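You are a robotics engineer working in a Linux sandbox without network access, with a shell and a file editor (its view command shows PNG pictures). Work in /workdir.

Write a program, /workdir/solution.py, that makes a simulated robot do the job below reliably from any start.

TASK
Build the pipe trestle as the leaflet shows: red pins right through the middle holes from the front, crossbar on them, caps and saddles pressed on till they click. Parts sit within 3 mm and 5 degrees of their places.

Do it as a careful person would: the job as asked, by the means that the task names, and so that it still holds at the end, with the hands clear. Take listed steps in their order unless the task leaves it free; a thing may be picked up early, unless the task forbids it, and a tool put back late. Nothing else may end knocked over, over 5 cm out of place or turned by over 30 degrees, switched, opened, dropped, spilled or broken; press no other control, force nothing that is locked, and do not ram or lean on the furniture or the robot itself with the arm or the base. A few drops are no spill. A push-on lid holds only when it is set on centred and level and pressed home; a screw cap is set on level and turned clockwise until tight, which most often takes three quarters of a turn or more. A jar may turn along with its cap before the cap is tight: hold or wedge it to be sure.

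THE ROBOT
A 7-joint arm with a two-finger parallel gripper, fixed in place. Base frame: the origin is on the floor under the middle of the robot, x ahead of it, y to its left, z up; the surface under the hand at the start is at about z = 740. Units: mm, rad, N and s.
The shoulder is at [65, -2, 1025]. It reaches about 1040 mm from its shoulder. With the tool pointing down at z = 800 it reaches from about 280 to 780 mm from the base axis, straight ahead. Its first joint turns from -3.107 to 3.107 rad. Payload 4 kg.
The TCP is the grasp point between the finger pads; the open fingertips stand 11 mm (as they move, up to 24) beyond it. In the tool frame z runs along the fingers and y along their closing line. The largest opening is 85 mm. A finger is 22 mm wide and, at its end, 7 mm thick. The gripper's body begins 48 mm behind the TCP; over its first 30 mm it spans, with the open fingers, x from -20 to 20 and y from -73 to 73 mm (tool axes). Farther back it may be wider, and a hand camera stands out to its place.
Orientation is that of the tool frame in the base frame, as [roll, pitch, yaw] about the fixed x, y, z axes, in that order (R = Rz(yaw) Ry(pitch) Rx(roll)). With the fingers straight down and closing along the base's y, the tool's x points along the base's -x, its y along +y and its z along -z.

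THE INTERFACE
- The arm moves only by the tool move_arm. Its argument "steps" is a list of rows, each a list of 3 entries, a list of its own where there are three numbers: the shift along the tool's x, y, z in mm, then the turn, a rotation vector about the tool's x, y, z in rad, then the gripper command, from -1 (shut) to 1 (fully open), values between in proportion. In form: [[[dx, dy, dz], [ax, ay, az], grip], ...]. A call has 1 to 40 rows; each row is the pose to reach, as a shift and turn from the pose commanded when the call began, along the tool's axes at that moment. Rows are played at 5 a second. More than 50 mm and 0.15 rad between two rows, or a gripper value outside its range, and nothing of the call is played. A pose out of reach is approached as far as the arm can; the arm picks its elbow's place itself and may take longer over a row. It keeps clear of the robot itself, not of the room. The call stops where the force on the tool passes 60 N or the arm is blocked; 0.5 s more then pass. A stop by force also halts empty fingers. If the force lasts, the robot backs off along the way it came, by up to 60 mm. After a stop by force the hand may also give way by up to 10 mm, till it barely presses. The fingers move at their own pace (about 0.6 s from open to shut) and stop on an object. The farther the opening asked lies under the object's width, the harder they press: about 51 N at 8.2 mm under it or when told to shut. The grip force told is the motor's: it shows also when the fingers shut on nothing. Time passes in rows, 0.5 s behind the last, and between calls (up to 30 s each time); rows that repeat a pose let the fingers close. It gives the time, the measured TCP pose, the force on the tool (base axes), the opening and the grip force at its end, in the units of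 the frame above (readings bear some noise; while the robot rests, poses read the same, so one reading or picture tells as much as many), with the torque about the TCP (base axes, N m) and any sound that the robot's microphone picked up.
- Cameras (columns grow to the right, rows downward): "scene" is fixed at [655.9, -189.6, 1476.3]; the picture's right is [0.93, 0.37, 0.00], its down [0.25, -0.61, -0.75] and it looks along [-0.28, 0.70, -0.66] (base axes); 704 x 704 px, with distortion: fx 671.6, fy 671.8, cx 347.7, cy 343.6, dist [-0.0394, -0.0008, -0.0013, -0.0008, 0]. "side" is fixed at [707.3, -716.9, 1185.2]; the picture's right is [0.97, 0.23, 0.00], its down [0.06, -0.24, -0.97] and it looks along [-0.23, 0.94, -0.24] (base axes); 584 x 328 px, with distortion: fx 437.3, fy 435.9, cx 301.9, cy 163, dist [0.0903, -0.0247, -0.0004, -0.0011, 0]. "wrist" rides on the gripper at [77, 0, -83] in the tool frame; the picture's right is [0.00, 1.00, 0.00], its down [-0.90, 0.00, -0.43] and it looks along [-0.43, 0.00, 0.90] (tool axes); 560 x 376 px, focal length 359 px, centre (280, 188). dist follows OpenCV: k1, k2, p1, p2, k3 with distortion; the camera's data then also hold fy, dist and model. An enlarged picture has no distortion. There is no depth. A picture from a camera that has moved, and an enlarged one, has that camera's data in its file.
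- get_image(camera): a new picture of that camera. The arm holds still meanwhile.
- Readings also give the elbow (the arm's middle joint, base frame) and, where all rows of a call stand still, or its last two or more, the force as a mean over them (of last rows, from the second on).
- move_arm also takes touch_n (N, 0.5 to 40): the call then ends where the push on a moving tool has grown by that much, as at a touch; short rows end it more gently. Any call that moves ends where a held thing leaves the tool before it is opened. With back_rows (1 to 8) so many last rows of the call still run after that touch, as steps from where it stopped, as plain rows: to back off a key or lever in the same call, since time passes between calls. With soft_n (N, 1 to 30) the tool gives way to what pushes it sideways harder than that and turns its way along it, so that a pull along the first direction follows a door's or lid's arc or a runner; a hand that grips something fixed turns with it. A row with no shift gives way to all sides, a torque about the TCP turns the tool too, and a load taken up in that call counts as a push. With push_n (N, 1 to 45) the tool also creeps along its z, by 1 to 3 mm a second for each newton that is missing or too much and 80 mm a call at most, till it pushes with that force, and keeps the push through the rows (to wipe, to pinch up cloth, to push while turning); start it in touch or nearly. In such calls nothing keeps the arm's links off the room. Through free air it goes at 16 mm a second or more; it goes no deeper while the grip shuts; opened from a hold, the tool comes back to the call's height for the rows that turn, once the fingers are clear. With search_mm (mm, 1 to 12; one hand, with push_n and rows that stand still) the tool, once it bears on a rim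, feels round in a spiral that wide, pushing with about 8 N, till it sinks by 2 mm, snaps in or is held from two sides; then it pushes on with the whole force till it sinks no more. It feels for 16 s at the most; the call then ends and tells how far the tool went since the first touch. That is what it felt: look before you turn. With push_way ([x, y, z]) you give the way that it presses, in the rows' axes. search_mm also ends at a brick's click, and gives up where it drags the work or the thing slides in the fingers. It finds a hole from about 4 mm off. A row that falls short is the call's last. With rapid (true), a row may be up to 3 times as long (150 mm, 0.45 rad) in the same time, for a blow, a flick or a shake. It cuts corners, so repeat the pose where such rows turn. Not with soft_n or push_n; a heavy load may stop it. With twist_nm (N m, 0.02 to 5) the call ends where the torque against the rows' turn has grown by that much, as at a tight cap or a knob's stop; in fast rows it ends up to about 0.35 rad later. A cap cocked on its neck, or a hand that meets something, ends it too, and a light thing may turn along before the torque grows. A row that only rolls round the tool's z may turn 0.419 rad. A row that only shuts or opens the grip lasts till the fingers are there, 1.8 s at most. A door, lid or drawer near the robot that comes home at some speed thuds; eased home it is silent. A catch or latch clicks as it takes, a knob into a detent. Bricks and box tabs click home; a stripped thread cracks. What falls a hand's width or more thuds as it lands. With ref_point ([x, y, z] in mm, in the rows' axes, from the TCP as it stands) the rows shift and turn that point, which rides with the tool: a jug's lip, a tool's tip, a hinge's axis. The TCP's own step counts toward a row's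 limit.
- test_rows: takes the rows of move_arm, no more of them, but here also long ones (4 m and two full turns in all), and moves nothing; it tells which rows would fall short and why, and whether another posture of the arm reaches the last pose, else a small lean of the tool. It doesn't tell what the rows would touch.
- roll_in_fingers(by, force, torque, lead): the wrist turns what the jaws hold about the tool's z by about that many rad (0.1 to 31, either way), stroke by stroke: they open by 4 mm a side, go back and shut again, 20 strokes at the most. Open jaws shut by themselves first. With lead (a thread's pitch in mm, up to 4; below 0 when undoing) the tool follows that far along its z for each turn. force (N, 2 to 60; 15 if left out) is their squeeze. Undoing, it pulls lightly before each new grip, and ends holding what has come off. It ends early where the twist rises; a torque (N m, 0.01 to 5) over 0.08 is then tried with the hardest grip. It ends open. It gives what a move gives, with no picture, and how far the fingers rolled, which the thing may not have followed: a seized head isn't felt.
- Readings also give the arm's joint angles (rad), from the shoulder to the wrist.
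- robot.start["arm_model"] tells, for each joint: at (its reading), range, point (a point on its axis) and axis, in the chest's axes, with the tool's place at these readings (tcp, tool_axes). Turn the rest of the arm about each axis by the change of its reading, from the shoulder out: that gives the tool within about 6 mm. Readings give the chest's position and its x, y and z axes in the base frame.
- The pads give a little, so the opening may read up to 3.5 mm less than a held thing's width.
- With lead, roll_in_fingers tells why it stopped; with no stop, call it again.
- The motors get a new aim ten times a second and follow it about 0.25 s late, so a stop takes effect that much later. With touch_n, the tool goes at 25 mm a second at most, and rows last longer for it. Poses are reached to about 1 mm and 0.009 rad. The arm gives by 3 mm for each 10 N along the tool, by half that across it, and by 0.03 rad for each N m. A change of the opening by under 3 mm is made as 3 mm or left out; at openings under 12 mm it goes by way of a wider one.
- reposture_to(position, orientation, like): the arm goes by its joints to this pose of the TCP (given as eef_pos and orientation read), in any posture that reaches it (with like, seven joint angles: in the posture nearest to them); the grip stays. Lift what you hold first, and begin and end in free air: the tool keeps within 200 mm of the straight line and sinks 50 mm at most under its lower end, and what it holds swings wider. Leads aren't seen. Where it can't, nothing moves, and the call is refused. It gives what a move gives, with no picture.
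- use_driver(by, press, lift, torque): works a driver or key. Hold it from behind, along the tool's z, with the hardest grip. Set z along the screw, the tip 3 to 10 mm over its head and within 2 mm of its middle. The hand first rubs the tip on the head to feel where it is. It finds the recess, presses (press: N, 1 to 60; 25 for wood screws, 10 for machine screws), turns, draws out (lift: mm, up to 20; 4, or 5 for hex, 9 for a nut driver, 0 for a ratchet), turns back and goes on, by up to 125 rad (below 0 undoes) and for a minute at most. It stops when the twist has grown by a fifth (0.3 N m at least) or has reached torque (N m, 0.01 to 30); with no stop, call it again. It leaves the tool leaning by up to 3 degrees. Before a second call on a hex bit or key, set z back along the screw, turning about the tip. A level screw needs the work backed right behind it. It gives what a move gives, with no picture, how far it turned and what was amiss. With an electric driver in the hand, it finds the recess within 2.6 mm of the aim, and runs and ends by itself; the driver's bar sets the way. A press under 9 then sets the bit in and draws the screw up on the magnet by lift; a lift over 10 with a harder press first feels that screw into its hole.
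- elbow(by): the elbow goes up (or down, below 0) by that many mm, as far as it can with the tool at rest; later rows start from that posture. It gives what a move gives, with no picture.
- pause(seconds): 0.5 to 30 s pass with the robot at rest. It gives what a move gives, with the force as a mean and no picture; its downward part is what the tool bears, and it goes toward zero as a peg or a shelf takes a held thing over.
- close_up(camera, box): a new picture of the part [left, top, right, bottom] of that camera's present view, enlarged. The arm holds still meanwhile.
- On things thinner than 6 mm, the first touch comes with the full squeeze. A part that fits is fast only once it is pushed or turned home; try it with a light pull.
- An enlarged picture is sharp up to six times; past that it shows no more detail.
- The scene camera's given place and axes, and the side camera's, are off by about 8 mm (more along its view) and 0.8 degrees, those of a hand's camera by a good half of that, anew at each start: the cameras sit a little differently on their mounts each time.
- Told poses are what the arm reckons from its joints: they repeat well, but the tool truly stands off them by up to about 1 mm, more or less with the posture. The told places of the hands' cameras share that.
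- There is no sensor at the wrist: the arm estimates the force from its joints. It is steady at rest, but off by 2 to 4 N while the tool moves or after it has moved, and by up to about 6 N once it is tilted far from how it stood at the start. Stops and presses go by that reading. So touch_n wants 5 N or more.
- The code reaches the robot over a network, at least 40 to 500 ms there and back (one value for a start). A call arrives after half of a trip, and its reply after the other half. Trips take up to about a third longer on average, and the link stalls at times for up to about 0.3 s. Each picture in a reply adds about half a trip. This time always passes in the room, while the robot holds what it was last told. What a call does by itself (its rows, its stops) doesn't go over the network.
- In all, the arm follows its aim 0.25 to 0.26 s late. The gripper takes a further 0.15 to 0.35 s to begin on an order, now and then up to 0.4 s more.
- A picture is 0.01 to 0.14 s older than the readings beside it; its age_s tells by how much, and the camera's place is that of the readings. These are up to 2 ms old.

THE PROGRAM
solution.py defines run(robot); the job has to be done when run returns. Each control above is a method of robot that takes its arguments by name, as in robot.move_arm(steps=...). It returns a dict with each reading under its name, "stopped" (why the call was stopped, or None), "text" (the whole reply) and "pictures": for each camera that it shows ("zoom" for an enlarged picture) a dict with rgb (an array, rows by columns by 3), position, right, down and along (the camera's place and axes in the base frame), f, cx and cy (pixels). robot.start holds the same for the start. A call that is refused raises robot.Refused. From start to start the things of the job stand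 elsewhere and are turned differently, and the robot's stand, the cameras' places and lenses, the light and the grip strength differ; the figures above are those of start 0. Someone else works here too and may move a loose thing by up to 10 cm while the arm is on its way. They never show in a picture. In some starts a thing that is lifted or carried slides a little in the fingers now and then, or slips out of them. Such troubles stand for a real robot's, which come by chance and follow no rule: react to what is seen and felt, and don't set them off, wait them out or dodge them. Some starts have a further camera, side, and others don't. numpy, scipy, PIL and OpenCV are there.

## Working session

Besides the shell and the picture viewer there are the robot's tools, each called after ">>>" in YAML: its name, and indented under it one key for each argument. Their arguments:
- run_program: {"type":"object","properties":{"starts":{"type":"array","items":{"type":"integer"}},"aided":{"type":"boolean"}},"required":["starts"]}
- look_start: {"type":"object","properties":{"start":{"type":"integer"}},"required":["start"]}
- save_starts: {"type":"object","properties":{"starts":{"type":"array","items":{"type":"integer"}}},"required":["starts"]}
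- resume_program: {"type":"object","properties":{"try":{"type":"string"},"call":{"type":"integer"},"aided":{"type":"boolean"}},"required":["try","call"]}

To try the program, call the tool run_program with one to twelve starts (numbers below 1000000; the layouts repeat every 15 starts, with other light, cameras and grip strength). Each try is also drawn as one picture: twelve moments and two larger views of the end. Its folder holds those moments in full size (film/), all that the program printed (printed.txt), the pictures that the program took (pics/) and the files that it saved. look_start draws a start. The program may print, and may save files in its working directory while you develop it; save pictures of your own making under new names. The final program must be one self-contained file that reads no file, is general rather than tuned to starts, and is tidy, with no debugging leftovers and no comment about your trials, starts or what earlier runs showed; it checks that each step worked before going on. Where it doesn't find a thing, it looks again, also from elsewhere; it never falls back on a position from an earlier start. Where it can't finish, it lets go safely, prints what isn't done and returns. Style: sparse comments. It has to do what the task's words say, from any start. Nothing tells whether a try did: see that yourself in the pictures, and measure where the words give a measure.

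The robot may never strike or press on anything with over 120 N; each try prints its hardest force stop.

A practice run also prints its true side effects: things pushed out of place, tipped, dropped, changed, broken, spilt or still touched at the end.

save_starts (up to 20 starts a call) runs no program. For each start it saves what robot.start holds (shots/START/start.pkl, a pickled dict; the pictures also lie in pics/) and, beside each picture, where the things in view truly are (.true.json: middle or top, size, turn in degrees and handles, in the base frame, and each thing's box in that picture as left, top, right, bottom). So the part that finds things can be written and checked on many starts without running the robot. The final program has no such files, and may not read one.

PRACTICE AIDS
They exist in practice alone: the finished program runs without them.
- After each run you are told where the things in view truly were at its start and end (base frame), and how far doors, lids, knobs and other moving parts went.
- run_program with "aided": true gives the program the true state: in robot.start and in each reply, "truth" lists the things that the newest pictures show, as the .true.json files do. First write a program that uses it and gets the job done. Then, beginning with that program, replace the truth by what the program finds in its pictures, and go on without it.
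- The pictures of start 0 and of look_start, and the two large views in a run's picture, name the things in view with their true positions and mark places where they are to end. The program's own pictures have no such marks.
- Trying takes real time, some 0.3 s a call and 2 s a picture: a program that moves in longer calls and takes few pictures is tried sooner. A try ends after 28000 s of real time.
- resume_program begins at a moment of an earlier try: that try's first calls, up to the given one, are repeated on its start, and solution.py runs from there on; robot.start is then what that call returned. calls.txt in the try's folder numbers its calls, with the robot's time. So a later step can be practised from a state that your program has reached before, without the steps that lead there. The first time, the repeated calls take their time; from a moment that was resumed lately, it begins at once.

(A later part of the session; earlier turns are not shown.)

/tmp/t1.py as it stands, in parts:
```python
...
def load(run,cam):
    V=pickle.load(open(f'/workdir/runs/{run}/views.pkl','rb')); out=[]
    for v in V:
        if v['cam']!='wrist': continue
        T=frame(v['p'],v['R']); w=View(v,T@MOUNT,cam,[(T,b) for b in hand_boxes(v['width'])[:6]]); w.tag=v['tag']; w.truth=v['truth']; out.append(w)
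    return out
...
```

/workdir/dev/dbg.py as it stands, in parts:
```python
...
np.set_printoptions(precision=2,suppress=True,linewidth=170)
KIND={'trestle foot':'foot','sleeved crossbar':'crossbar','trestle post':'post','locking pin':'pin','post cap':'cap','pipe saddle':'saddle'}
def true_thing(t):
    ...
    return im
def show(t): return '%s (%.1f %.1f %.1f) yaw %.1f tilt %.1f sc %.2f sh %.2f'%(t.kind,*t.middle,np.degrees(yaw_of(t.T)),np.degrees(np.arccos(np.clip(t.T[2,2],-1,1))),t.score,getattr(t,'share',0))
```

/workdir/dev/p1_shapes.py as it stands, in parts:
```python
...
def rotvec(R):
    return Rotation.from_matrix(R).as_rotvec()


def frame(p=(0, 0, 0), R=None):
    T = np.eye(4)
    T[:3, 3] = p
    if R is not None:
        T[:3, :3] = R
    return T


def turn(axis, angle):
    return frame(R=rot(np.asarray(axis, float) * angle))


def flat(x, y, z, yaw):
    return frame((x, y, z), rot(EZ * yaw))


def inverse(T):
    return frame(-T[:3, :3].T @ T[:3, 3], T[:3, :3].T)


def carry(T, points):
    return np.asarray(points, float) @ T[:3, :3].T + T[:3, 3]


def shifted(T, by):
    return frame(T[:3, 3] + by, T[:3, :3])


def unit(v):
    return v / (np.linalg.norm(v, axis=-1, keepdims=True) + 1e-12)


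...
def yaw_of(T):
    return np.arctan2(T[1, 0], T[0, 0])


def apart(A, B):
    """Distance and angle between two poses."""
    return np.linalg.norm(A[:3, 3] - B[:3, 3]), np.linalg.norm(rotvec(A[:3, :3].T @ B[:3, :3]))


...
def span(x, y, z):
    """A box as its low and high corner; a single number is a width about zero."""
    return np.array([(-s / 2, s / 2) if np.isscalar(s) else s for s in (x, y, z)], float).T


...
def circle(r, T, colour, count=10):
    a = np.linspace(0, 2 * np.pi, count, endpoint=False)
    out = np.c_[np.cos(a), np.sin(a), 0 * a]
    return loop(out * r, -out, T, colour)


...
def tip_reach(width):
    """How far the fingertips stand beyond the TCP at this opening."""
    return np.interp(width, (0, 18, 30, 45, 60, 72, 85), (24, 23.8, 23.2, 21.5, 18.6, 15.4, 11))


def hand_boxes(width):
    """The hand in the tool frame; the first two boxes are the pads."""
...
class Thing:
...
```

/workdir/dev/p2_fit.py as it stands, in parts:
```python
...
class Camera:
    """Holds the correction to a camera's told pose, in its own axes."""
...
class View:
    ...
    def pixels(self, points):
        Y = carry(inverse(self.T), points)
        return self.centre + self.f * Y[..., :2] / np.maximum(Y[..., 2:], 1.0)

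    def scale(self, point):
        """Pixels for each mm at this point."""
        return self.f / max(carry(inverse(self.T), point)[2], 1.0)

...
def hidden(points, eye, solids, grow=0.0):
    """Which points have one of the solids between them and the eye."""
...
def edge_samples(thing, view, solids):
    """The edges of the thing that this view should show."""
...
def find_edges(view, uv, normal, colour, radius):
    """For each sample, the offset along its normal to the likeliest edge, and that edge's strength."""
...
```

View /tmp/a.png

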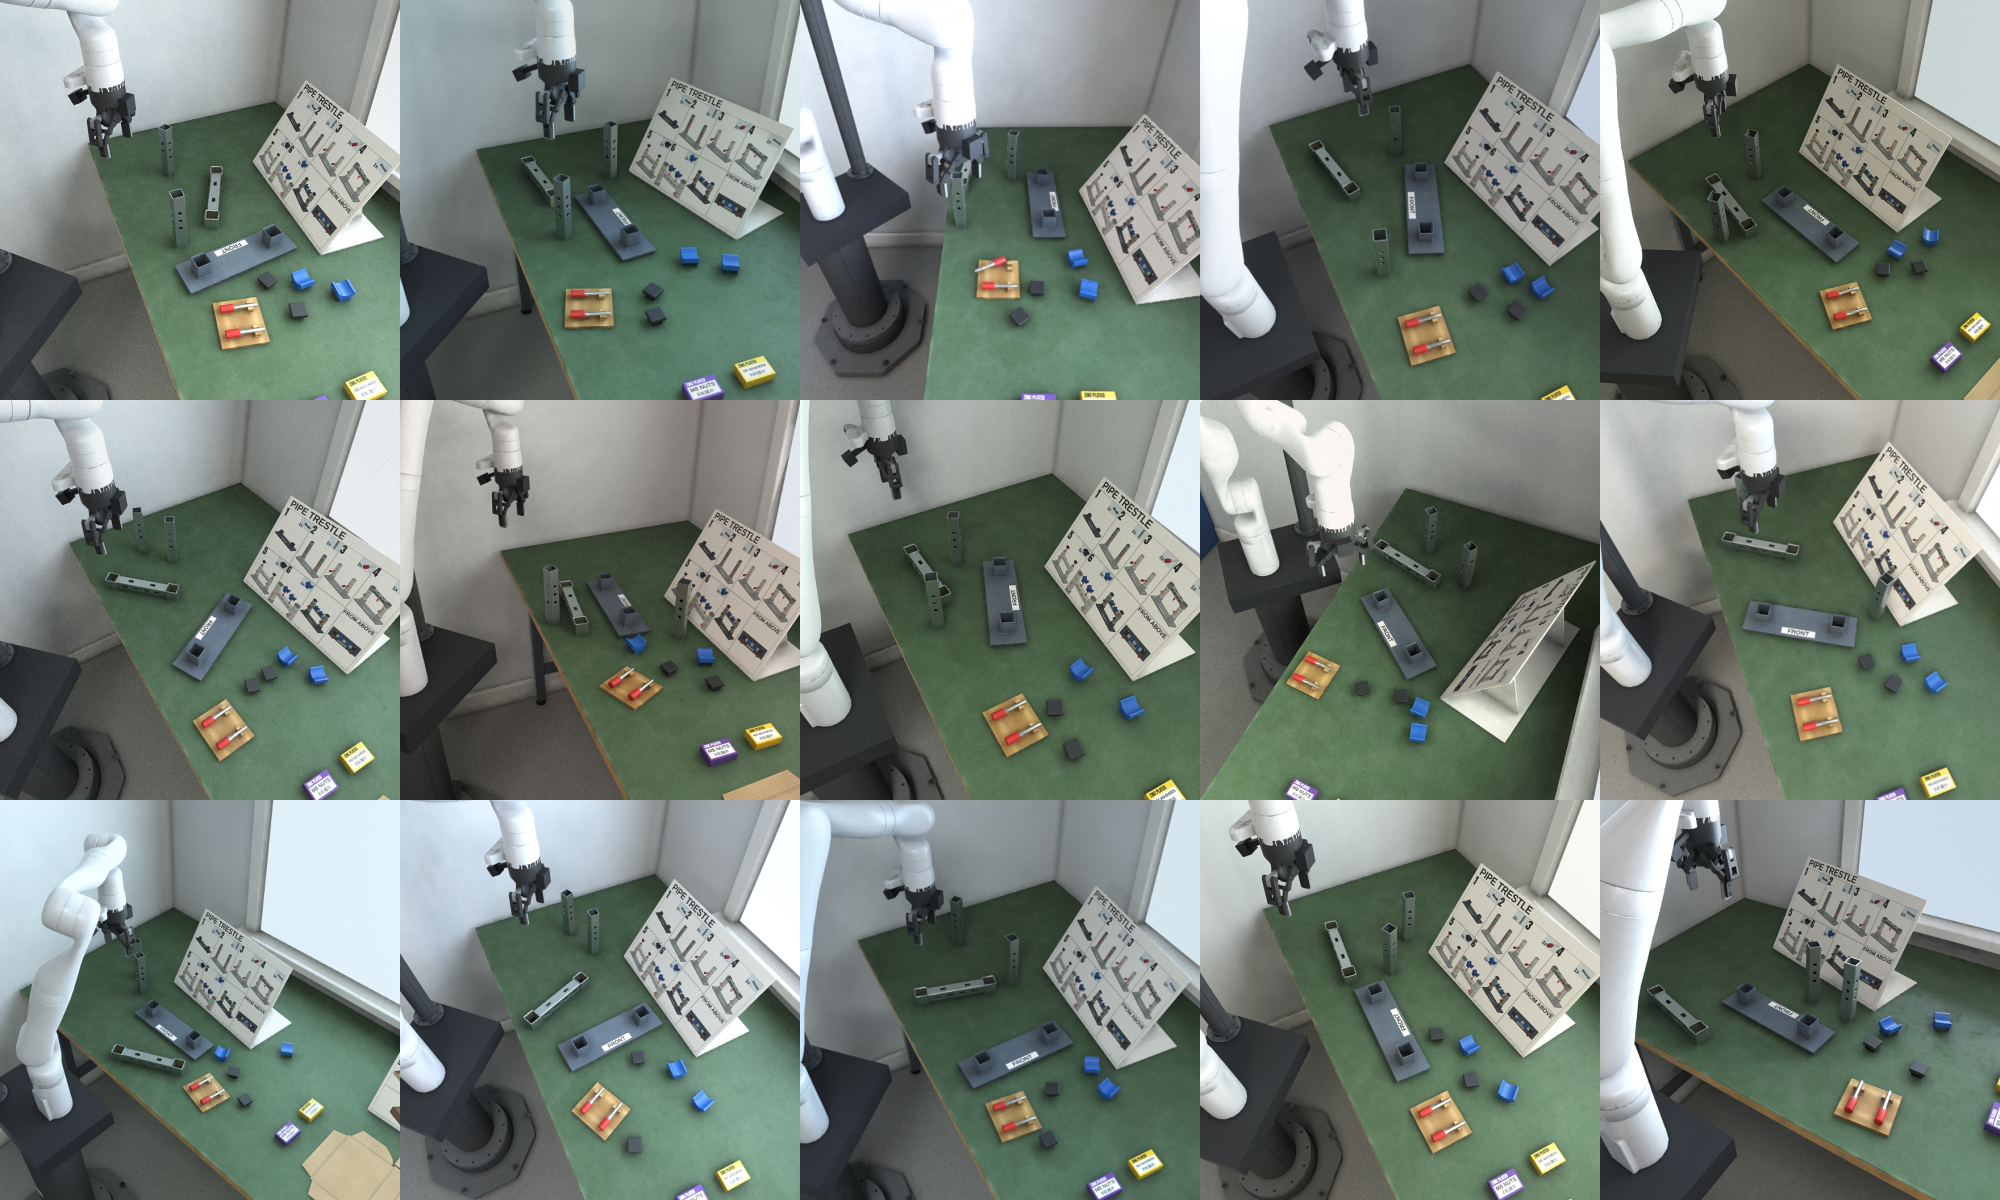

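```bash
cd /workdir && python3 - <<'E'
import pickle,numpy as np
for s in range(15):
    d=pickle.load(open(f'/workdir/shots/{s}/start.pkl','rb'));m=d['arm_model'];p=np.array(m['point'])
    print(s,d['chest position'],p[0],p[1][2],np.round([np.linalg.norm(p[3]-p[1]),np.linalg.norm(p[5]-p[3]),np.linalg.norm(m['tcp']-p[5])],1),d['joint angles'][6],d['pictures']['wrist']['f'])
E
cat > dev/p3_arm.py <<'E'


# ---------------------------------------------------------------- moving the arm

SHOULDER = np.array([60, 0, 1025.0])
UPPER_ARM, FOREARM, WRIST = 420.8, 314.4, 309.5
LONGEST = 716.0
DOWN = turn(EX, np.pi)
MOUNT = frame((77, 0, -83), Rotation.from_matrix([[0, -.9027, -.4303], [1, 0, 0], [0, -.4303, .9027]]).as_matrix())


class Trouble(Exception):
    """A step did not go as planned."""


def posture(T):
    """Stretch of the arm, twist and bend of the wrist and roll of the hand, with the elbow up."""
    way = T[:3, 3] - WRIST * T[:3, 2] - SHOULDER
    stretch, side = np.linalg.norm(way), unit(np.cross(EZ, way))
    sag = np.arccos(np.clip((FOREARM ** 2 + stretch ** 2 - UPPER_ARM ** 2) / (2 * FOREARM * stretch), -1, 1))
    forearm = unit(way) * np.cos(sag) + np.cross(side, unit(way)) * np.sin(sag)
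    hinge = unit(np.cross(forearm, T[:3, 2]))
    return (stretch, np.arccos(np.clip(hinge @ side, -1, 1)), np.arccos(np.clip(forearm @ T[:3, 2], -1, 1)),
            np.arctan2(hinge @ T[:3, 0], -hinge @ T[:3, 1]))


def reachable(T):
    stretch, twist, bend, roll = posture(T)
    return (270 < stretch < LONGEST and twist < 1.5 and .15 < bend < 1.95 and abs(roll) < 2.8
            and abs(polar(T)[5]) < 2.9 and np.hypot(*T[:2, 3]) > 270)


def polar(T):
    """A tool pose as bearing, radius, height, lean (two) and spin; at spin 0 the camera points outward."""
    x, y = T[:2, 3] - SHOULDER[:2]
    bearing = np.arctan2(y, x)
    R = (turn(EZ, -bearing) @ T @ DOWN)[:3, :3]
    lean = unit(np.cross(EZ, R[:, 2])) * np.arccos(np.clip(R[2, 2], -1, 1))
    return np.array([bearing, np.hypot(x, y), T[2, 3], lean[0], lean[1], yaw_of(rot(-lean) @ R)])


def from_polar(c):
    bearing, radius, z, lean_x, lean_y, spin = c
    return flat(*SHOULDER[:2], 0, bearing) @ frame((radius, 0, z), rot((lean_x, lean_y, 0))) @ turn(EZ, spin) @ DOWN


def leaned(T):
    """The pose, leaned about the TCP as far as it takes to keep the wrist within reach."""
    way = T[:3, 3] - SHOULDER
    far = np.linalg.norm(way)
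    most = np.arccos(np.clip((far ** 2 + WRIST ** 2 - LONGEST ** 2) / (2 * far * WRIST), -1, 1))
    excess = max(0.0, np.arccos(np.clip(T[:3, 2] @ way / far, -1, 1)) - most)
    return frame(T[:3, 3], rot(unit(np.cross(T[:3, 2], way)) * excess) @ T[:3, :3])


def line(A, B, step=30.0, angle=.11):
    distance, swing = apart(A, B)
    count = int(max(distance / step, swing / angle)) + 1
    spin = rotvec(A[:3, :3].T @ B[:3, :3])
    return [frame(A[:3, 3] + (B - A)[:3, 3] * s, A[:3, :3] @ rot(spin * s)) for s in np.arange(1, count + 1) / count]


def arc(a, b):
    change = np.abs(b - a)
    length = np.linalg.norm([change[0] * max(a[1], b[1]), change[1], change[2]])
    count = int(max(length / 30, (change[0] + change[5] + np.hypot(change[3], change[4])) / .11)) + 1
    return [leaned(from_polar(a + (b - a) * s)) for s in np.arange(1, count + 1) / count]


def clearance(poses, carried, fixed, enough=40.0):
    """The least gap between the solids carried through these poses and the fixed ones."""
    def spread(T, boxes):
        halves = (T[..., :3, :3] * (boxes[:, 1] - boxes[:, 0])[:, None] / 2).reshape(-1, 3, 3)
        return ((T[..., :3, :3] * boxes.mean(1)[:, None]).sum(-1) + T[..., :3, 3]).reshape(-1, 3), halves

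    if not carried or not fixed:
        return enough
    a, A = spread(np.array(poses)[:, None] @ np.array([T for T, _ in carried]), np.array([b for _, b in carried]))
    b, B = spread(np.array([T for T, _ in fixed]), np.array([b for _, b in fixed]))
    i, j = np.nonzero((np.abs(a[:, None] - b) - np.abs(A).sum(2)[:, None] - np.abs(B).sum(2)).max(2) < enough)
    if not len(i):
        return enough
    u, v = A[i].transpose(0, 2, 1), B[j].transpose(0, 2, 1)
    axes = unit(np.hstack([u, v, np.cross(u[:, :, None], v[:, None]).reshape(-1, 9, 3) + 1e-6]))
    gaps = np.abs(axes @ (a[i] - b[j])[..., None])[..., 0] - np.abs(axes @ A[i]).sum(2) - np.abs(axes @ B[j]).sum(2)
    return min(enough, gaps.max(1).min())


def route(A, B, carried, fixed):
    """Poses from A to B: straight if that is free, else over the top of what stands between."""
    first, last = clearance([A], carried, fixed), clearance([B], carried, fixed)
    a, b = polar(A), polar(B)
    direct = arc(a, b)
    if clearance(direct, carried, fixed) > min(first - 1.5, last - 1.5, 25) and apart(A, B)[0] < 150:
        return direct
    for wanted, rise, inward in itertools.product((25, 10), range(0, 400, 25), (0, 70, 140)):
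        height = max(a[2], b[2]) + rise
        up, over = (np.r_[c[0], max(c[1] - inward, min(c[1], 330)), height, c[3:]] for c in (a, b))
        legs = arc(a, up), arc(up, over), arc(over, b)
        margins = min(first - 1.5, wanted / 2), wanted, min(last - 1.5, wanted / 2)
        if height < 1300 and all(clearance(leg, carried, fixed) > m for leg, m in zip(legs, margins)):
            return sum(legs, [])
    raise Trouble("there is no free way for the hand")


class Arm:
    def __init__(self, robot):
        self.robot = robot
        self.opening = 85.0
        self.read(robot.start)
        self.aim = self.T

    def read(self, reply):
        self.T = frame(reply["eef_pos"], Rotation.from_euler("xyz", reply["orientation"]).as_matrix())
        self.width, self.joints = reply["gripper_width"], reply["joint angles"]
        self.force = np.array(reply["contact_force"], float)
        self.text = reply["text"]

    def play(self, poses, rest=0, **options):
        """Goes through the poses and tells whether the last one was reached."""
        poses = list(poses) + list(poses[-1:]) * rest
        grip = float(np.clip(self.opening / 42.5 - 1, -1, 1))
        while poses:
            count = 22 if len(poses) > 25 else len(poses)
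            batch, poses = poses[:count], poses[count:]
            steps = [inverse(self.aim) @ T for T in batch]
            rows = [[T[:3, 3].tolist(), rotvec(T[:3, :3]).tolist(), grip] for T in steps]
            reply = self.robot.move_arm(steps=rows, **options)
            self.read(reply)
            log_move(self, batch, options, reply)  #dbg
            distance, angle = apart(self.T, batch[-1])
            if reply["stopped"] or "out of reach" in self.text or "push_n" in options or distance > 15 or angle > .1:
                self.aim = self.T
                return False
            self.aim = batch[-1]
        return True

    def slide(self, T, step=15.0, rest=1, **options):
        return self.play(line(self.aim, T, step), rest, **options)

    def set_opening(self, opening):
        self.opening = opening
        self.play([self.aim], 2)

    def trim(self, T, point=(0, 0, 0)):
        """Corrects the aim until this point of the tool reads where the pose T has it."""
        self.slide(T, rest=3)
        for _ in range(3):
            spin = rotvec(T[:3, :3] @ self.T[:3, :3].T)
            spin *= np.abs(spin) > .005
            at = carry(self.T, point)
            shift = carry(T, point) - at
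            if np.abs(shift).max() < .6 and not spin.any():
                break
            self.play([frame(at + shift, rot(spin)) @ shifted(self.aim, -at)], 3)
            self.aim = T

    def raise_elbow(self):
        if abs(self.joints[2]) > .45:
            self.read(self.robot.elbow(by=200))
E
cat > tools/build.py <<'E'
#!/usr/bin/env python3
"""build.py [final|dev|aided]"""
import sys,glob,re
mode=sys.argv[1] if len(sys.argv)>1 else 'dev'
src=''.join(open(f).read() for f in sorted(glob.glob('/workdir/dev/p[0-9]_*.py')))
if mode=='final':
    src=''.join(l for l in src.splitlines(True) if '#dbg' not in l)
else:
    src+='\n\n'+open('/workdir/dev/log.py').read()
    for extra in sys.argv[2:]: src+='\n\n'+open('/workdir/dev/'+extra+'.py').read()
compile(src,'solution.py','exec')
open('/workdir/solution.py','w').write(src); print(mode,len(src.splitlines()),'lines')
E
cat runs/007_start4/calls.txt | head -20; grep -h -i -m3 "elbow" runs/00*/printed.txt | head -5
```

```text
0 [-0.0, -0.1, 1025.0] [  60.     0.  -128.4] 0.0 [420.7 314.4 309.5] 1.887 359.4
1 [0.2, -0.0, 1024.8] [  60.     0.  -128.4] 0.0 [420.7 314.4 309.5] 2.192 359.4
2 [0.2, -0.1, 1024.9] [  60.     0.  -128.4] 0.0 [420.8 314.5 309.5] 2.48 359.4
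3 [0.1, 0.0, 1024.8] [  60.     0.  -128.4] 0.0 [420.8 314.4 309.5] 2.468 359.4
4 [-0.2, 0.2, 1024.8] [  60.     0.  -128.4] 0.0 [420.8 314.4 309.5] 2.037 359.4
5 [0.1, 0.0, 1024.7] [  60.     0.  -128.4] 0.0 [420.7 314.4 309.5] 2.056 359.4
6 [0.2, -0.1, 1024.6] [  60.     0.  -128.4] 0.0 [420.8 314.5 309.5] 1.635 359.4
7 [0.1, 0.1, 1024.8] [  60.     0.  -128.4] 0.0 [420.8 314.4 309.5] 2.248 359.4
8 [-0.0, -0.1, 1024.9] [  60.     0.  -128.4] 0.0 [420.8 314.5 309.5] 2.461 359.4
9 [-0.3, 0.1, 1024.6] [  60.     0.  -128.4] 0.0 [420.8 314.5 309.5] 2.042 359.4
10 [0.0, -0.1, 1024.7] [  60.     0.  -128.4] 0.0 [420.8 314.5 309.5] 2.466 359.4
11 [-0.0, 0.0, 1024.7] [  60.     0.  -128.4] 0.0 [420.8 314.4 309.5] 1.977 359.4
12 [0.1, 0.0, 1024.7] [  60.     0.  -128.4] 0.0 [420.8 314.4 309.5] 1.827 359.4
13 [0.0, -0.0, 1024.9] [  60.     0.  -128.4] 0.0 [420.7 314.4 309.5] 1.84 359.4
14 [-0.0, 0.1, 1024.7] [  60.     0.  -128.4] 0.0 [420.9 314.4 309.5] 2.447 359.4
1 3.2 s move_arm
2 3.4 s close_up
3 6.4 s move_arm
4 6.6 s close_up
5 9.2 s move_arm
6 9.4 s close_up
7 9.7 s get_image
8 13.3 s move_arm
9 13.5 s close_up
10 13.7 s close_up
11 15.9 s move_arm
12 17.8 s move_arm
13 20.7 s move_arm
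14 22.2 s move_arm
15 22.4 s get_image
16 25.0 s move_arm
17 25.2 s close_up
18 28.8 s move_arm
19 29.0 s close_up
20 31.4 s move_arm
dict_keys(['stopped', 'text', 'time_s', 'eef_pos', 'orientation', 'contact_force', 'moment', 'gripper_width', 'finger_force', 'joint angles', 'elbow', 'chest position', 'chest axes', 'truth', 'pictures', 'arm_model'])
elbow: [115.9, 119.8, 1424.1]
elbow: [146.0, 118.8, 1419.0]
elbow: [395.0, 191.9, 1191.8]
elbow: [369.1, 209.0, 1220.0]
```

```bash
cd /workdir && cat > dev/p5_work.py <<'E'


# ---------------------------------------------------------------- handling the parts

class Grip:
    """Where the pads meet a part: a point in its frame, the turn from its y to the closing line, and the width."""

    def __init__(self, point, across, width, bites, cost=0.0):
        self.point, self.across, self.width, self.bites, self.cost = point, across, width, bites, cost

    def poses(self, tilt):
        for bite, flip in itertools.product(self.bites, (0, np.pi)):
            yield bite, (frame(self.point) @ turn(EZ, self.across + flip) @ DOWN @ turn(EY, tilt)
                         @ frame((0, 0, bite - tip_reach(self.width))))


GRIPS = dict(post=[Grip((0, 0, 152), 0, 30, (16,)), Grip((0, 0, 152), np.pi / 2, 30, (16,))],
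             pin=[Grip((0, -5, 0), np.pi / 2, 18, (6,))],
             crossbar=[Grip((0, 0, 18), 0, 30, (10,))],
             cap=[Grip((0, 0, 16.5), 0, 34, (8,)), Grip((0, 0, 16.5), np.pi / 2, 34, (8,))],
             saddle=[Grip((0, 0, 18), 0, 37, (10,))])
TILTS = np.radians([0, 6, -6, 12, -12, 18, -18, 25, -25, 33, -33])
PLAY = 24.0


def top_spots(thing):
    points = carry(thing.T, thing.shape.corners)
    return points[points[:, 2] > points[:, 2].max() - 22]


def mouth(T, x, z, half=19):
    return carry(T, [(x + a, b, z) for a in (-half, half) for b in (-half, half)])


class Builder:
    def __init__(self, robot):
        self.robot, self.arm = robot, Arm(robot)
        self.camera = Camera()
        self.things = []
        self.room = [(frame(), span(4000, 4000, (0, TABLE_Z)))]
        self.held = self.in_hand = None
        picture = robot.start["pictures"]["wrist"]
        self.lens = {key: picture[key] for key in ("f", "cx", "cy")}
        self.size = np.array(picture["rgb"].shape[1::-1])

    # What stands where

    def follow(self):
        if self.held:
            self.held.T = self.arm.T @ self.in_hand

    def fixed(self, *without):
        return self.room + [s for t in self.things if t is not self.held and t not in without for s in t.solids()]

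    def carried(self, width=None):
        solids = [(frame(), box) for box in hand_boxes(self.arm.width if width is None else width)]
        return solids + ([(self.in_hand, box) for box in self.held.shape.boxes] if self.held else [])

    def go(self, T, rest=3):
        self.arm.raise_elbow()
        if not self.arm.play(route(self.arm.aim, T, self.carried(), self.fixed()), rest):
            raise Trouble("the arm was stopped on its way")
        self.follow()

    # Looking

    def snap(self, spots=None, margin=10):
        """A picture from the hand, enlarged around the spots if any are given."""
        told, box = self.arm.T @ MOUNT, None
        if spots is not None:
            Y = carry(inverse(told @ self.camera.fix), spots)
            uv = self.lens["f"] * Y[:, :2] / Y[:, 2:] + (self.lens["cx"], self.lens["cy"])
            part = max(((np.ptp(uv, axis=0) + 2 * margin * self.lens["f"] / Y[:, 2].min()) / self.size).max(), .25)
            if part < .85:
                low = np.clip((uv.min(0) + uv.max(0) - self.size * part) / 2, 0, self.size * (1 - part))
                box = [int(v) for v in (*low, *(low + self.size * part))]
        if box:
            picture = self.robot.close_up(camera="wrist", box=box)["pictures"]["zoom"]
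        else:
            picture = self.robot.get_image(camera="wrist")["pictures"]["wrist"]
        return View(picture, told, self.camera, [(self.arm.T, b) for b in hand_boxes(self.arm.width)[:6]])

    def vantage(self, spots, R, margin=10):
        """The handiest pose, turned as R or leaning from it, from which the spots are in full view."""
        middle, carried, fixed = spots.mean(0), self.carried(), self.fixed()
        blinds = carried[:6] + carried[len(hand_boxes(0)):]
        inward = unit(np.cross(middle - SHOULDER, EZ))
        options = sorted(itertools.product((0, 25, 50), (0, 30, -30, 65, -65), (55, 75, 100, 130, 170, 210, 260, 330),
                                           (0, .15, .3, .5)), key=lambda o: o[2] + abs(o[1]) + o[0] / 4 + o[3] * 400)
        best = None
        for x, y, z, lean in options:
            T = frame(middle, rot(inward * lean) @ R) @ frame((-x, -y, -z))
            eye = T @ MOUNT
            Y = carry(inverse(eye), spots)
            seen = ((np.abs(Y[:, :2]) + margin) * self.lens["f"] < Y[:, 2:] * self.size / 2).all(1)
            seen &= ~hidden(carry(inverse(T), spots), MOUNT[:3, 3], blinds, 2)
            if (best and seen.mean() <= best[0]) or not reachable(T) or clearance([T], carried, fixed) < 12:
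                continue
            best = seen.mean(), T
            if seen.all():
                break
        if not best:
            raise Trouble("there is no place to look from")
        return best[1]

    def look(self, spots, R, margin=10):
        self.go(self.vantage(spots, R, margin))
        return self.snap(spots, margin)

    def refit(self, thing, views, give=ON_TABLE, **options):
        fit([thing], views, [t for t in self.things if t is not thing], give, **options)
        log_fit(self, thing, views)  #dbg
        return thing.score

    def calibrate(self):
        """Looks at the foot from all round and finds both its pose and how the camera sits on the hand."""
        foot, views = self.foot, []
        bearing = polar(foot.T)[0]
        for spin, lean, distance in ((-2.4, 0, 300), (-1.6, .2, 230), (-.8, 0, 380), (0, 0, 230), (0, .35, 300),
                                     (.8, .1, 230), (1.6, 0, 380), (2.4, .2, 260)):
            for more, farther in itertools.product((0, .12, .25, .4), (0, 70)):
                R = from_polar((bearing, 0, 0, 0, -lean - more, spin))[:3, :3]
                T = frame(foot.middle, R) @ frame((distance + farther) * -unit(np.array([-.25, 0, 1])) - MOUNT[:3, 3])
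                if reachable(T) and clearance([T], self.carried(), self.fixed()) > 35:
                    self.go(T)
                    views.append(self.snap())
                    break
        self.refit(foot, views, np.array([30, 30, .3, 0, 0, .5]), radii=(14, 10, 6, 4, 2.5, 1.5, 1, 1),
                   camera_give=np.array([5, 5, 7, .012, .012, .012]))
        log("mount", len(views), self.camera.fix[:3, 3], rotvec(self.camera.fix[:3, :3]) * 100)  #dbg

    # Taking and setting

    def plan(self, part, goal, way, depth):
        """The best grip for taking the part where it lies and bringing it to the goal."""
        best = None
        fixed = self.fixed(part)
        for grip, tilt in itertools.product(GRIPS[part.kind], TILTS):
            hand = self.carried(grip.width + PLAY)
            for bite, G in grip.poses(tilt):
                take = part.T @ G
                if not (reachable(take) and reachable(shifted(take, EZ * 45))):
                    continue
                room = clearance([take, shifted(take, EZ * 30)], hand, fixed[1:], 20)
                if room < 3 or clearance([take], self.carried(grip.width), fixed[:1]) < 2:
                    continue
                for S in part.shape.turns:
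                    put = goal @ S @ G
                    poses = [put, shifted(put, -way * (depth + 8))]
                    if not all(map(reachable, poses)):
                        continue
                    gap = clearance(poses, self.carried(grip.width + 10), fixed, 8)
                    cost = (abs(tilt) * 60 + grip.cost - room / 2 - gap + abs(polar(take)[5]) + abs(polar(put)[5])
                            + 4 * abs(polar(put)[5]) * abs(tilt))
                    if gap > 1 and (not best or cost < best[0]):
                        best = cost, grip, G, S, tilt
        if not best:
            raise Trouble(f"no grip suits the {part.kind}")
        log("plan", part.kind, "tilt", np.degrees(best[4]), "cost", best[0], "spins", polar(part.T @ best[2])[5], polar(goal @ best[3] @ best[2])[5])  #dbg
        return best[1:4]

    def take(self, part, grip, G):
        arm = self.arm
        view = self.look(top_spots(part), (part.T @ G)[:3, :3])
        if self.refit(part, [view], radii=(8, 5, 3, 1.5, .8, .5)) < .4:
            raise Trouble(f"the {part.kind} is not where it was")
        T = part.T @ G
        arm.opening = grip.width + PLAY
        self.go(shifted(T, EZ * 42), 0)
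        if not arm.slide(T, touch_n=10, rest=0):
            raise Trouble(f"the fingers met something over the {part.kind}")
        arm.trim(T)
        arm.set_opening(0)
        if abs(arm.width - grip.width) > 4:
            raise Trouble(f"the fingers did not get the {part.kind}")
        self.held = part
        slack = inverse(arm.T) @ T
        self.in_hand = frame(slack[:3, 3] * (1, 0, 1), rot(rotvec(slack[:3, :3]) * EY)) @ inverse(G)
        arm.slide(shifted(T, EZ * 30))
        self.follow()

    def check_hold(self):
        part = self.held
        view = self.snap(carry(part.T, part.shape.corners), 6)
        before = part.T
        self.refit(part, [view], np.array([8, .5, 8, .005, .2, .01]), axes=self.arm.T[:3, :3], radii=(5, 3, 1.5, .8, .5, .4))
        log_hold(self, before, "free")  #dbg
        part.T = before
        self.refit(part, [view], np.array([2, .5, 0, 0, 0, .005]), axes=self.arm.T[:3, :3], radii=(1.5, .8, .5, .4))
        log_hold(self, before, "firm")  #dbg
        self.in_hand = inverse(self.arm.T) @ part.T

    def release(self, grip):
        self.arm.set_opening(grip.width + 12)
        self.held = None
        self.arm.slide(shifted(self.arm.aim, EZ * 40))

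    def install(self, kind, goal, sight, way, depth, tip, press):
        arm = self.arm
        part = min((t for t in self.things if t.kind == kind and not t.placed),
                   key=lambda t: np.linalg.norm(t.middle - goal()[:3, 3]))
        grip, G, S = self.plan(part, goal(), way, depth)
        self.take(part, grip, G)
        sight((goal() @ S @ G)[:3, :3])
        self.go(shifted(goal() @ S @ inverse(self.in_hand), -way * (depth + 16)))
        self.check_hold()
        T = goal() @ S @ inverse(self.in_hand)
        arm.trim(shifted(T, -way * (depth + 4)), carry(self.in_hand, tip))
        arm.slide(shifted(T, way * 4), step=3, touch_n=8)
        self.follow()
        log("left", kind, (goal()[:3, 3] - part.T[:3, 3]), "force", arm.force)  #dbg
        if press:
            for force in (15, 30, 45):
                arm.play([arm.aim], 5, push_n=force, push_way=(arm.aim[:3, :3].T @ way).tolist())
                self.follow()
                log("pressed", force, (goal()[:3, 3] - part.T[:3, 3]), "force", arm.force)  #dbg
                if "click" in arm.text:
                    break
        self.release(grip)
        part.T, part.placed = goal() @ S, True
        view = self.look(top_spots(part), arm.aim[:3, :3])
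        self.refit(part, [view], np.array([3, 3, 3, .01, .01, .05]))
        log("off goal", kind, (inverse(goal() @ S) @ part.T)[:3, 3], np.degrees(rotvec((inverse(goal() @ S) @ part.T)[:3, :3])))  #dbg
        return part

    def build(self):
        self.survey()
        foot, posts = self.foot, {}
        self.calibrate()
        for x in (-POST_X, POST_X):
            def sight(R):
                self.refit(foot, [self.look(mouth(foot.T, x, SOCKET_TOP), R, 30)], np.array([5, 5, 0, 0, 0, .002]))
            posts[x] = self.install("post", lambda: foot.T @ frame((x, 0, PLATE_TOP)), sight, -EZ, 42, (0, 0, 0), False)

        def sight_post(x, R):
            post = posts[x]
            post.T = flat(*carry(post.T, (0, 0, 170))[:2], TABLE_Z + PLATE_TOP, yaw_of(post.T))
            self.refit(post, [self.look(top_spots(post), R)], np.array([3, 3, 0, 0, 0, .02]))

        def on_post(x, y, z):
            return flat(*posts[x].T[:3, 3], yaw_of(foot.T)) @ frame((0, y, z))

        for x in (-POST_X, POST_X):
            self.install("pin", lambda: on_post(x, -PIN_SEAT, MIDDLE_HOLE), lambda R: sight_post(x, R), foot.T[:3, 1], 45,
                         (0, PIN_TIP, 0), False)

        def bar_goal():
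            a, b = (posts[x].T[:3, 3] for x in (-POST_X, POST_X))
            return flat(*(a + b) / 2, np.arctan2(*(b - a)[1::-1])) @ frame((0, 0, MIDDLE_HOLE + 4.5))

        bar = self.install("crossbar", bar_goal, lambda R: [sight_post(x, R) for x in posts], -EZ, 71, (0, 0, 0), False)
        for x in (-POST_X, POST_X):
            self.install("cap", lambda: posts[x].T @ frame((0, 0, POST_LENGTH - CAP_PLUG)), lambda R: sight_post(x, R), -EZ,
                         CAP_PLUG, (0, 0, 0), True)
        for x in (-SADDLE_X, SADDLE_X):
            def sight(R):
                self.refit(bar, [self.look(mouth(bar.T, x, BAR_TOP), R, 25)], np.array([3, 3, 0, 0, 0, .003]))
            self.install("saddle", lambda: bar.T @ frame((x, 0, BAR_TOP - SADDLE_LEG)), sight, -EZ, SADDLE_LEG, (0, 0, 0), True)


def run(robot):
    try:
        Builder(robot).build()
    except Trouble as trouble:
        print("Not done:", trouble)
E
cat > dev/log.py <<'E'
import pickle, time, re
np.set_printoptions(precision=2, suppress=True, linewidth=200)
_LOG = open("log.txt", "w")
_STATE = dict(truth=None, n=0, calls=0)
KIND = {'trestle foot': 'foot', 'sleeved crossbar': 'crossbar', 'trestle post': 'post', 'locking pin': 'pin', 'post cap': 'cap', 'pipe saddle': 'saddle'}
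def log(*a):
    print("[%d]" % _STATE["calls"], *["%.2f" % v if isinstance(v, float) else v for v in a], file=_LOG, flush=True)
def log_move(arm, batch, options, reply):
    lines = [l for l in reply["text"].splitlines() if not re.match(r"(time_s|eef_pos|orientation|contact_force|moment|gripper_width|finger_force|joint angles|elbow|chest|mean force|truth)", l)]
    err = arm.T[:3, 3] - batch[-1][:3, 3]
    log("  mv t=%.0f" % reply["time_s"], len(batch), arm.T[:3, 3].round(1), "err", err.round(1), (rotvec(arm.T[:3, :3] @ batch[-1][:3, :3].T) * 1000).round(0), "F", arm.force.round(0), "w", arm.width, "j3,7", round(arm.joints[2], 2), round(arm.joints[6], 2),
        {k: v for k, v in options.items() if k != "push_way"} or "", reply["stopped"] or "", " | ".join(lines)[:260])
def overlay(view, things, others, scale=1.0):
    im = np.clip(view.rgb[:, :, ::-1], 0, 255).astype(np.uint8).copy()
    for t in things:
        X, n, c, _ = edge_samples(t, view, [s for o in others if o is not t for s in o.solids()])
        if len(X) < 1: continue
        off, st = find_edges(view, view.pixels(X), n, c, max(1.6, view.scale(t.middle) * .8))
        for u, o, s in zip(view.pixels(X), off, st):
            good = s > 5 and abs(o) < max(.9, .45 * view.scale(t.middle))
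            cv2.circle(im, (int(round(u[0] * 4)), int(round(u[1] * 4))), 4, (0, 255, 255) if good else (255, 0, 255), -1, cv2.LINE_AA, 2)
    return im
def show(t):
    return '%s (%.1f %.1f %.1f) yaw %.1f tilt %.1f sc %.2f sh %.2f' % (t.kind, *t.middle, np.degrees(yaw_of(t.T)), np.degrees(np.arccos(np.clip(t.T[2, 2], -1, 1))), t.score, getattr(t, 'share', 0))
def log_fit(b, thing, views):
    _STATE["n"] += 1
    truth = [t for t in _STATE["truth"] or [] if KIND.get(t["name"]) == thing.kind]
    near = min(truth, key=lambda t: np.linalg.norm(thing.middle - t["centre"])) if truth else None
    log("fit#%d" % _STATE["n"], show(thing), ("true %s %s" % (near["centre"], near["yaw"])) if near else "")
    if views:
        im = overlay(views[-1], [thing], b.things)
        cv2.putText(im, "%d %s %.2f" % (_STATE["n"], thing.kind, thing.score), (4, 18), 0, .6, (255, 255, 255), 2, cv2.LINE_AA)
        cv2.imwrite("fit%03d.jpg" % _STATE["n"], im, [cv2.IMWRITE_JPEG_QUALITY, 88])
def log_hold(b, before, tag):
    R = b.arm.T[:3, :3]; part = b.held
    log("hold", tag, part.kind, "shift", R.T @ (part.middle - carry(before, part.shape.middle)), "turn", np.degrees(R.T @ rotvec(part.T[:3, :3] @ before[:3, :3].T)), "sc", float(part.score))
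class _Spy:
    def __init__(self, robot):
        self._robot = robot; self.start = robot.start; self.Refused = robot.Refused
        _STATE["truth"] = robot.start.get("truth")
    def __getattr__(self, name):
        f = getattr(self._robot, name)
        def call(**kw):
            r = f(**kw); _STATE["calls"] += 1
            if r.get("truth") and r.get("pictures"): _STATE["truth"] = r["truth"]
            return r
        return call
_run = run
def run(robot):
    t = time.process_time()
    try:
        _run(_Spy(robot))
    finally:
        log("cpu", time.process_time() - t)
E
cat > dev/aided.py <<'E'
def true_thing(t):
    k = KIND[t['name']]; T = flat(*t['centre'], np.radians(t['yaw'])); th = Thing(k, T); th.T = T @ frame(-th.shape.middle)
    if k != 'pin' and abs(th.T[2, 3] - 740) < 1.1: th.T[2, 3] = 740
    return th
def _survey(self):
    seen = list(self.robot.start["truth"])
    seen += self.robot.get_image(camera="scene")["truth"]
    foot = true_thing([t for t in seen if t["name"] == "trestle foot"][0])
    self.arm.play(arc(polar(self.arm.aim), np.r_[polar(foot.T)[0] - .5, 400, 1130, 0, 0, 0]), 2)
    seen += self.robot.get_image(camera="scene")["truth"]
    for t in seen:
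        if t["name"] in KIND:
            th = true_thing(t)
            if not any(o.kind == th.kind and np.linalg.norm(o.middle - th.middle) < 15 for o in self.things): self.things.append(th)
    self.foot = [t for t in self.things if t.kind == "foot"][0]
    log("survey", len(self.things))
Builder.survey = _survey
E
python3 tools/build.py dev aided
```

```text
dev 905 lines
```

>>> run_program:
  starts: [3]
  aided: true

```text
start 3: the program ran to its end; ended at 411 s after 227 calls; force stops 0; side effects: none; picture: runs/008_start3/film.png
truly, at the start (base frame, mm): trestle foot middle [552.0, 112.0, 767.0], turned -114.0 degrees; sleeved crossbar middle [375.0, 335.0, 758.0], turned -80.0 degrees; trestle post middle [374.0, -17.0, 825.0], turned -109.0 degrees; locking pin middle [404.0, -174.0, 755.0], turned -100.0 degrees; trestle post middle [575.0, 333.0, 825.0], turned 66.0 degrees; locking pin middle [393.0, -233.0, 755.0], turned -100.0 degrees; post cap middle [548.0, -172.0, 750.0], turned -78.0 degrees; pipe saddle middle [649.0, -168.0, 755.0], turned 179.0 degrees; post cap middle [605.0, -249.0, 750.0], turned -72.0 degrees; pipe saddle middle [689.0, -230.0, 755.0], turned -86.0 degrees
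truly, at the end (base frame, mm): trestle foot middle [552.0, 112.0, 767.0], turned -114.0 degrees; sleeved crossbar middle [552.0, 112.0, 869.0], turned -114.0 degrees; trestle post middle [511.0, 21.0, 837.0], turned -114.0 degrees; locking pin middle [583.0, 209.0, 846.0], turned -114.0 degrees; trestle post middle [593.0, 203.0, 837.0], turned 66.0 degrees; locking pin middle [501.0, 26.0, 846.0], turned -114.0 degrees; post cap middle [593.0, 203.0, 921.0], turned -24.0 degrees; pipe saddle middle [568.0, 145.0, 883.0], turned -114.0 degrees; post cap middle [511.0, 21.0, 921.0], turned -114.0 degrees; pipe saddle middle [538.0, 79.0, 883.0], turned 66.0 degrees; leaflet middle [814.0, 35.0, 873.0], turned -81.0 degrees; pin rest middle [395.0, -203.0, 748.0], turned -100.0 degrees
truly, parts that move: brown sample box lid flap turns from 90 (shut) to 0 (open) degrees: 0 at the start, 0 to 0 on the way, 0 at the end; brown sample box left lid wing turns from 90 (shut) to 0 (open) degrees: 0 at the start, 0 to 0 on the way, 0 at the end; brown sample box lid turns from 90 (shut) to 0 (open) degrees: 0 at the start, 0 to 0 on the way, 0 at the end; brown sample box right lid wing turns from 90 (shut) to 0 (open) degrees: 0 at the start, 0 to 0 on the way, 0 at the end
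```

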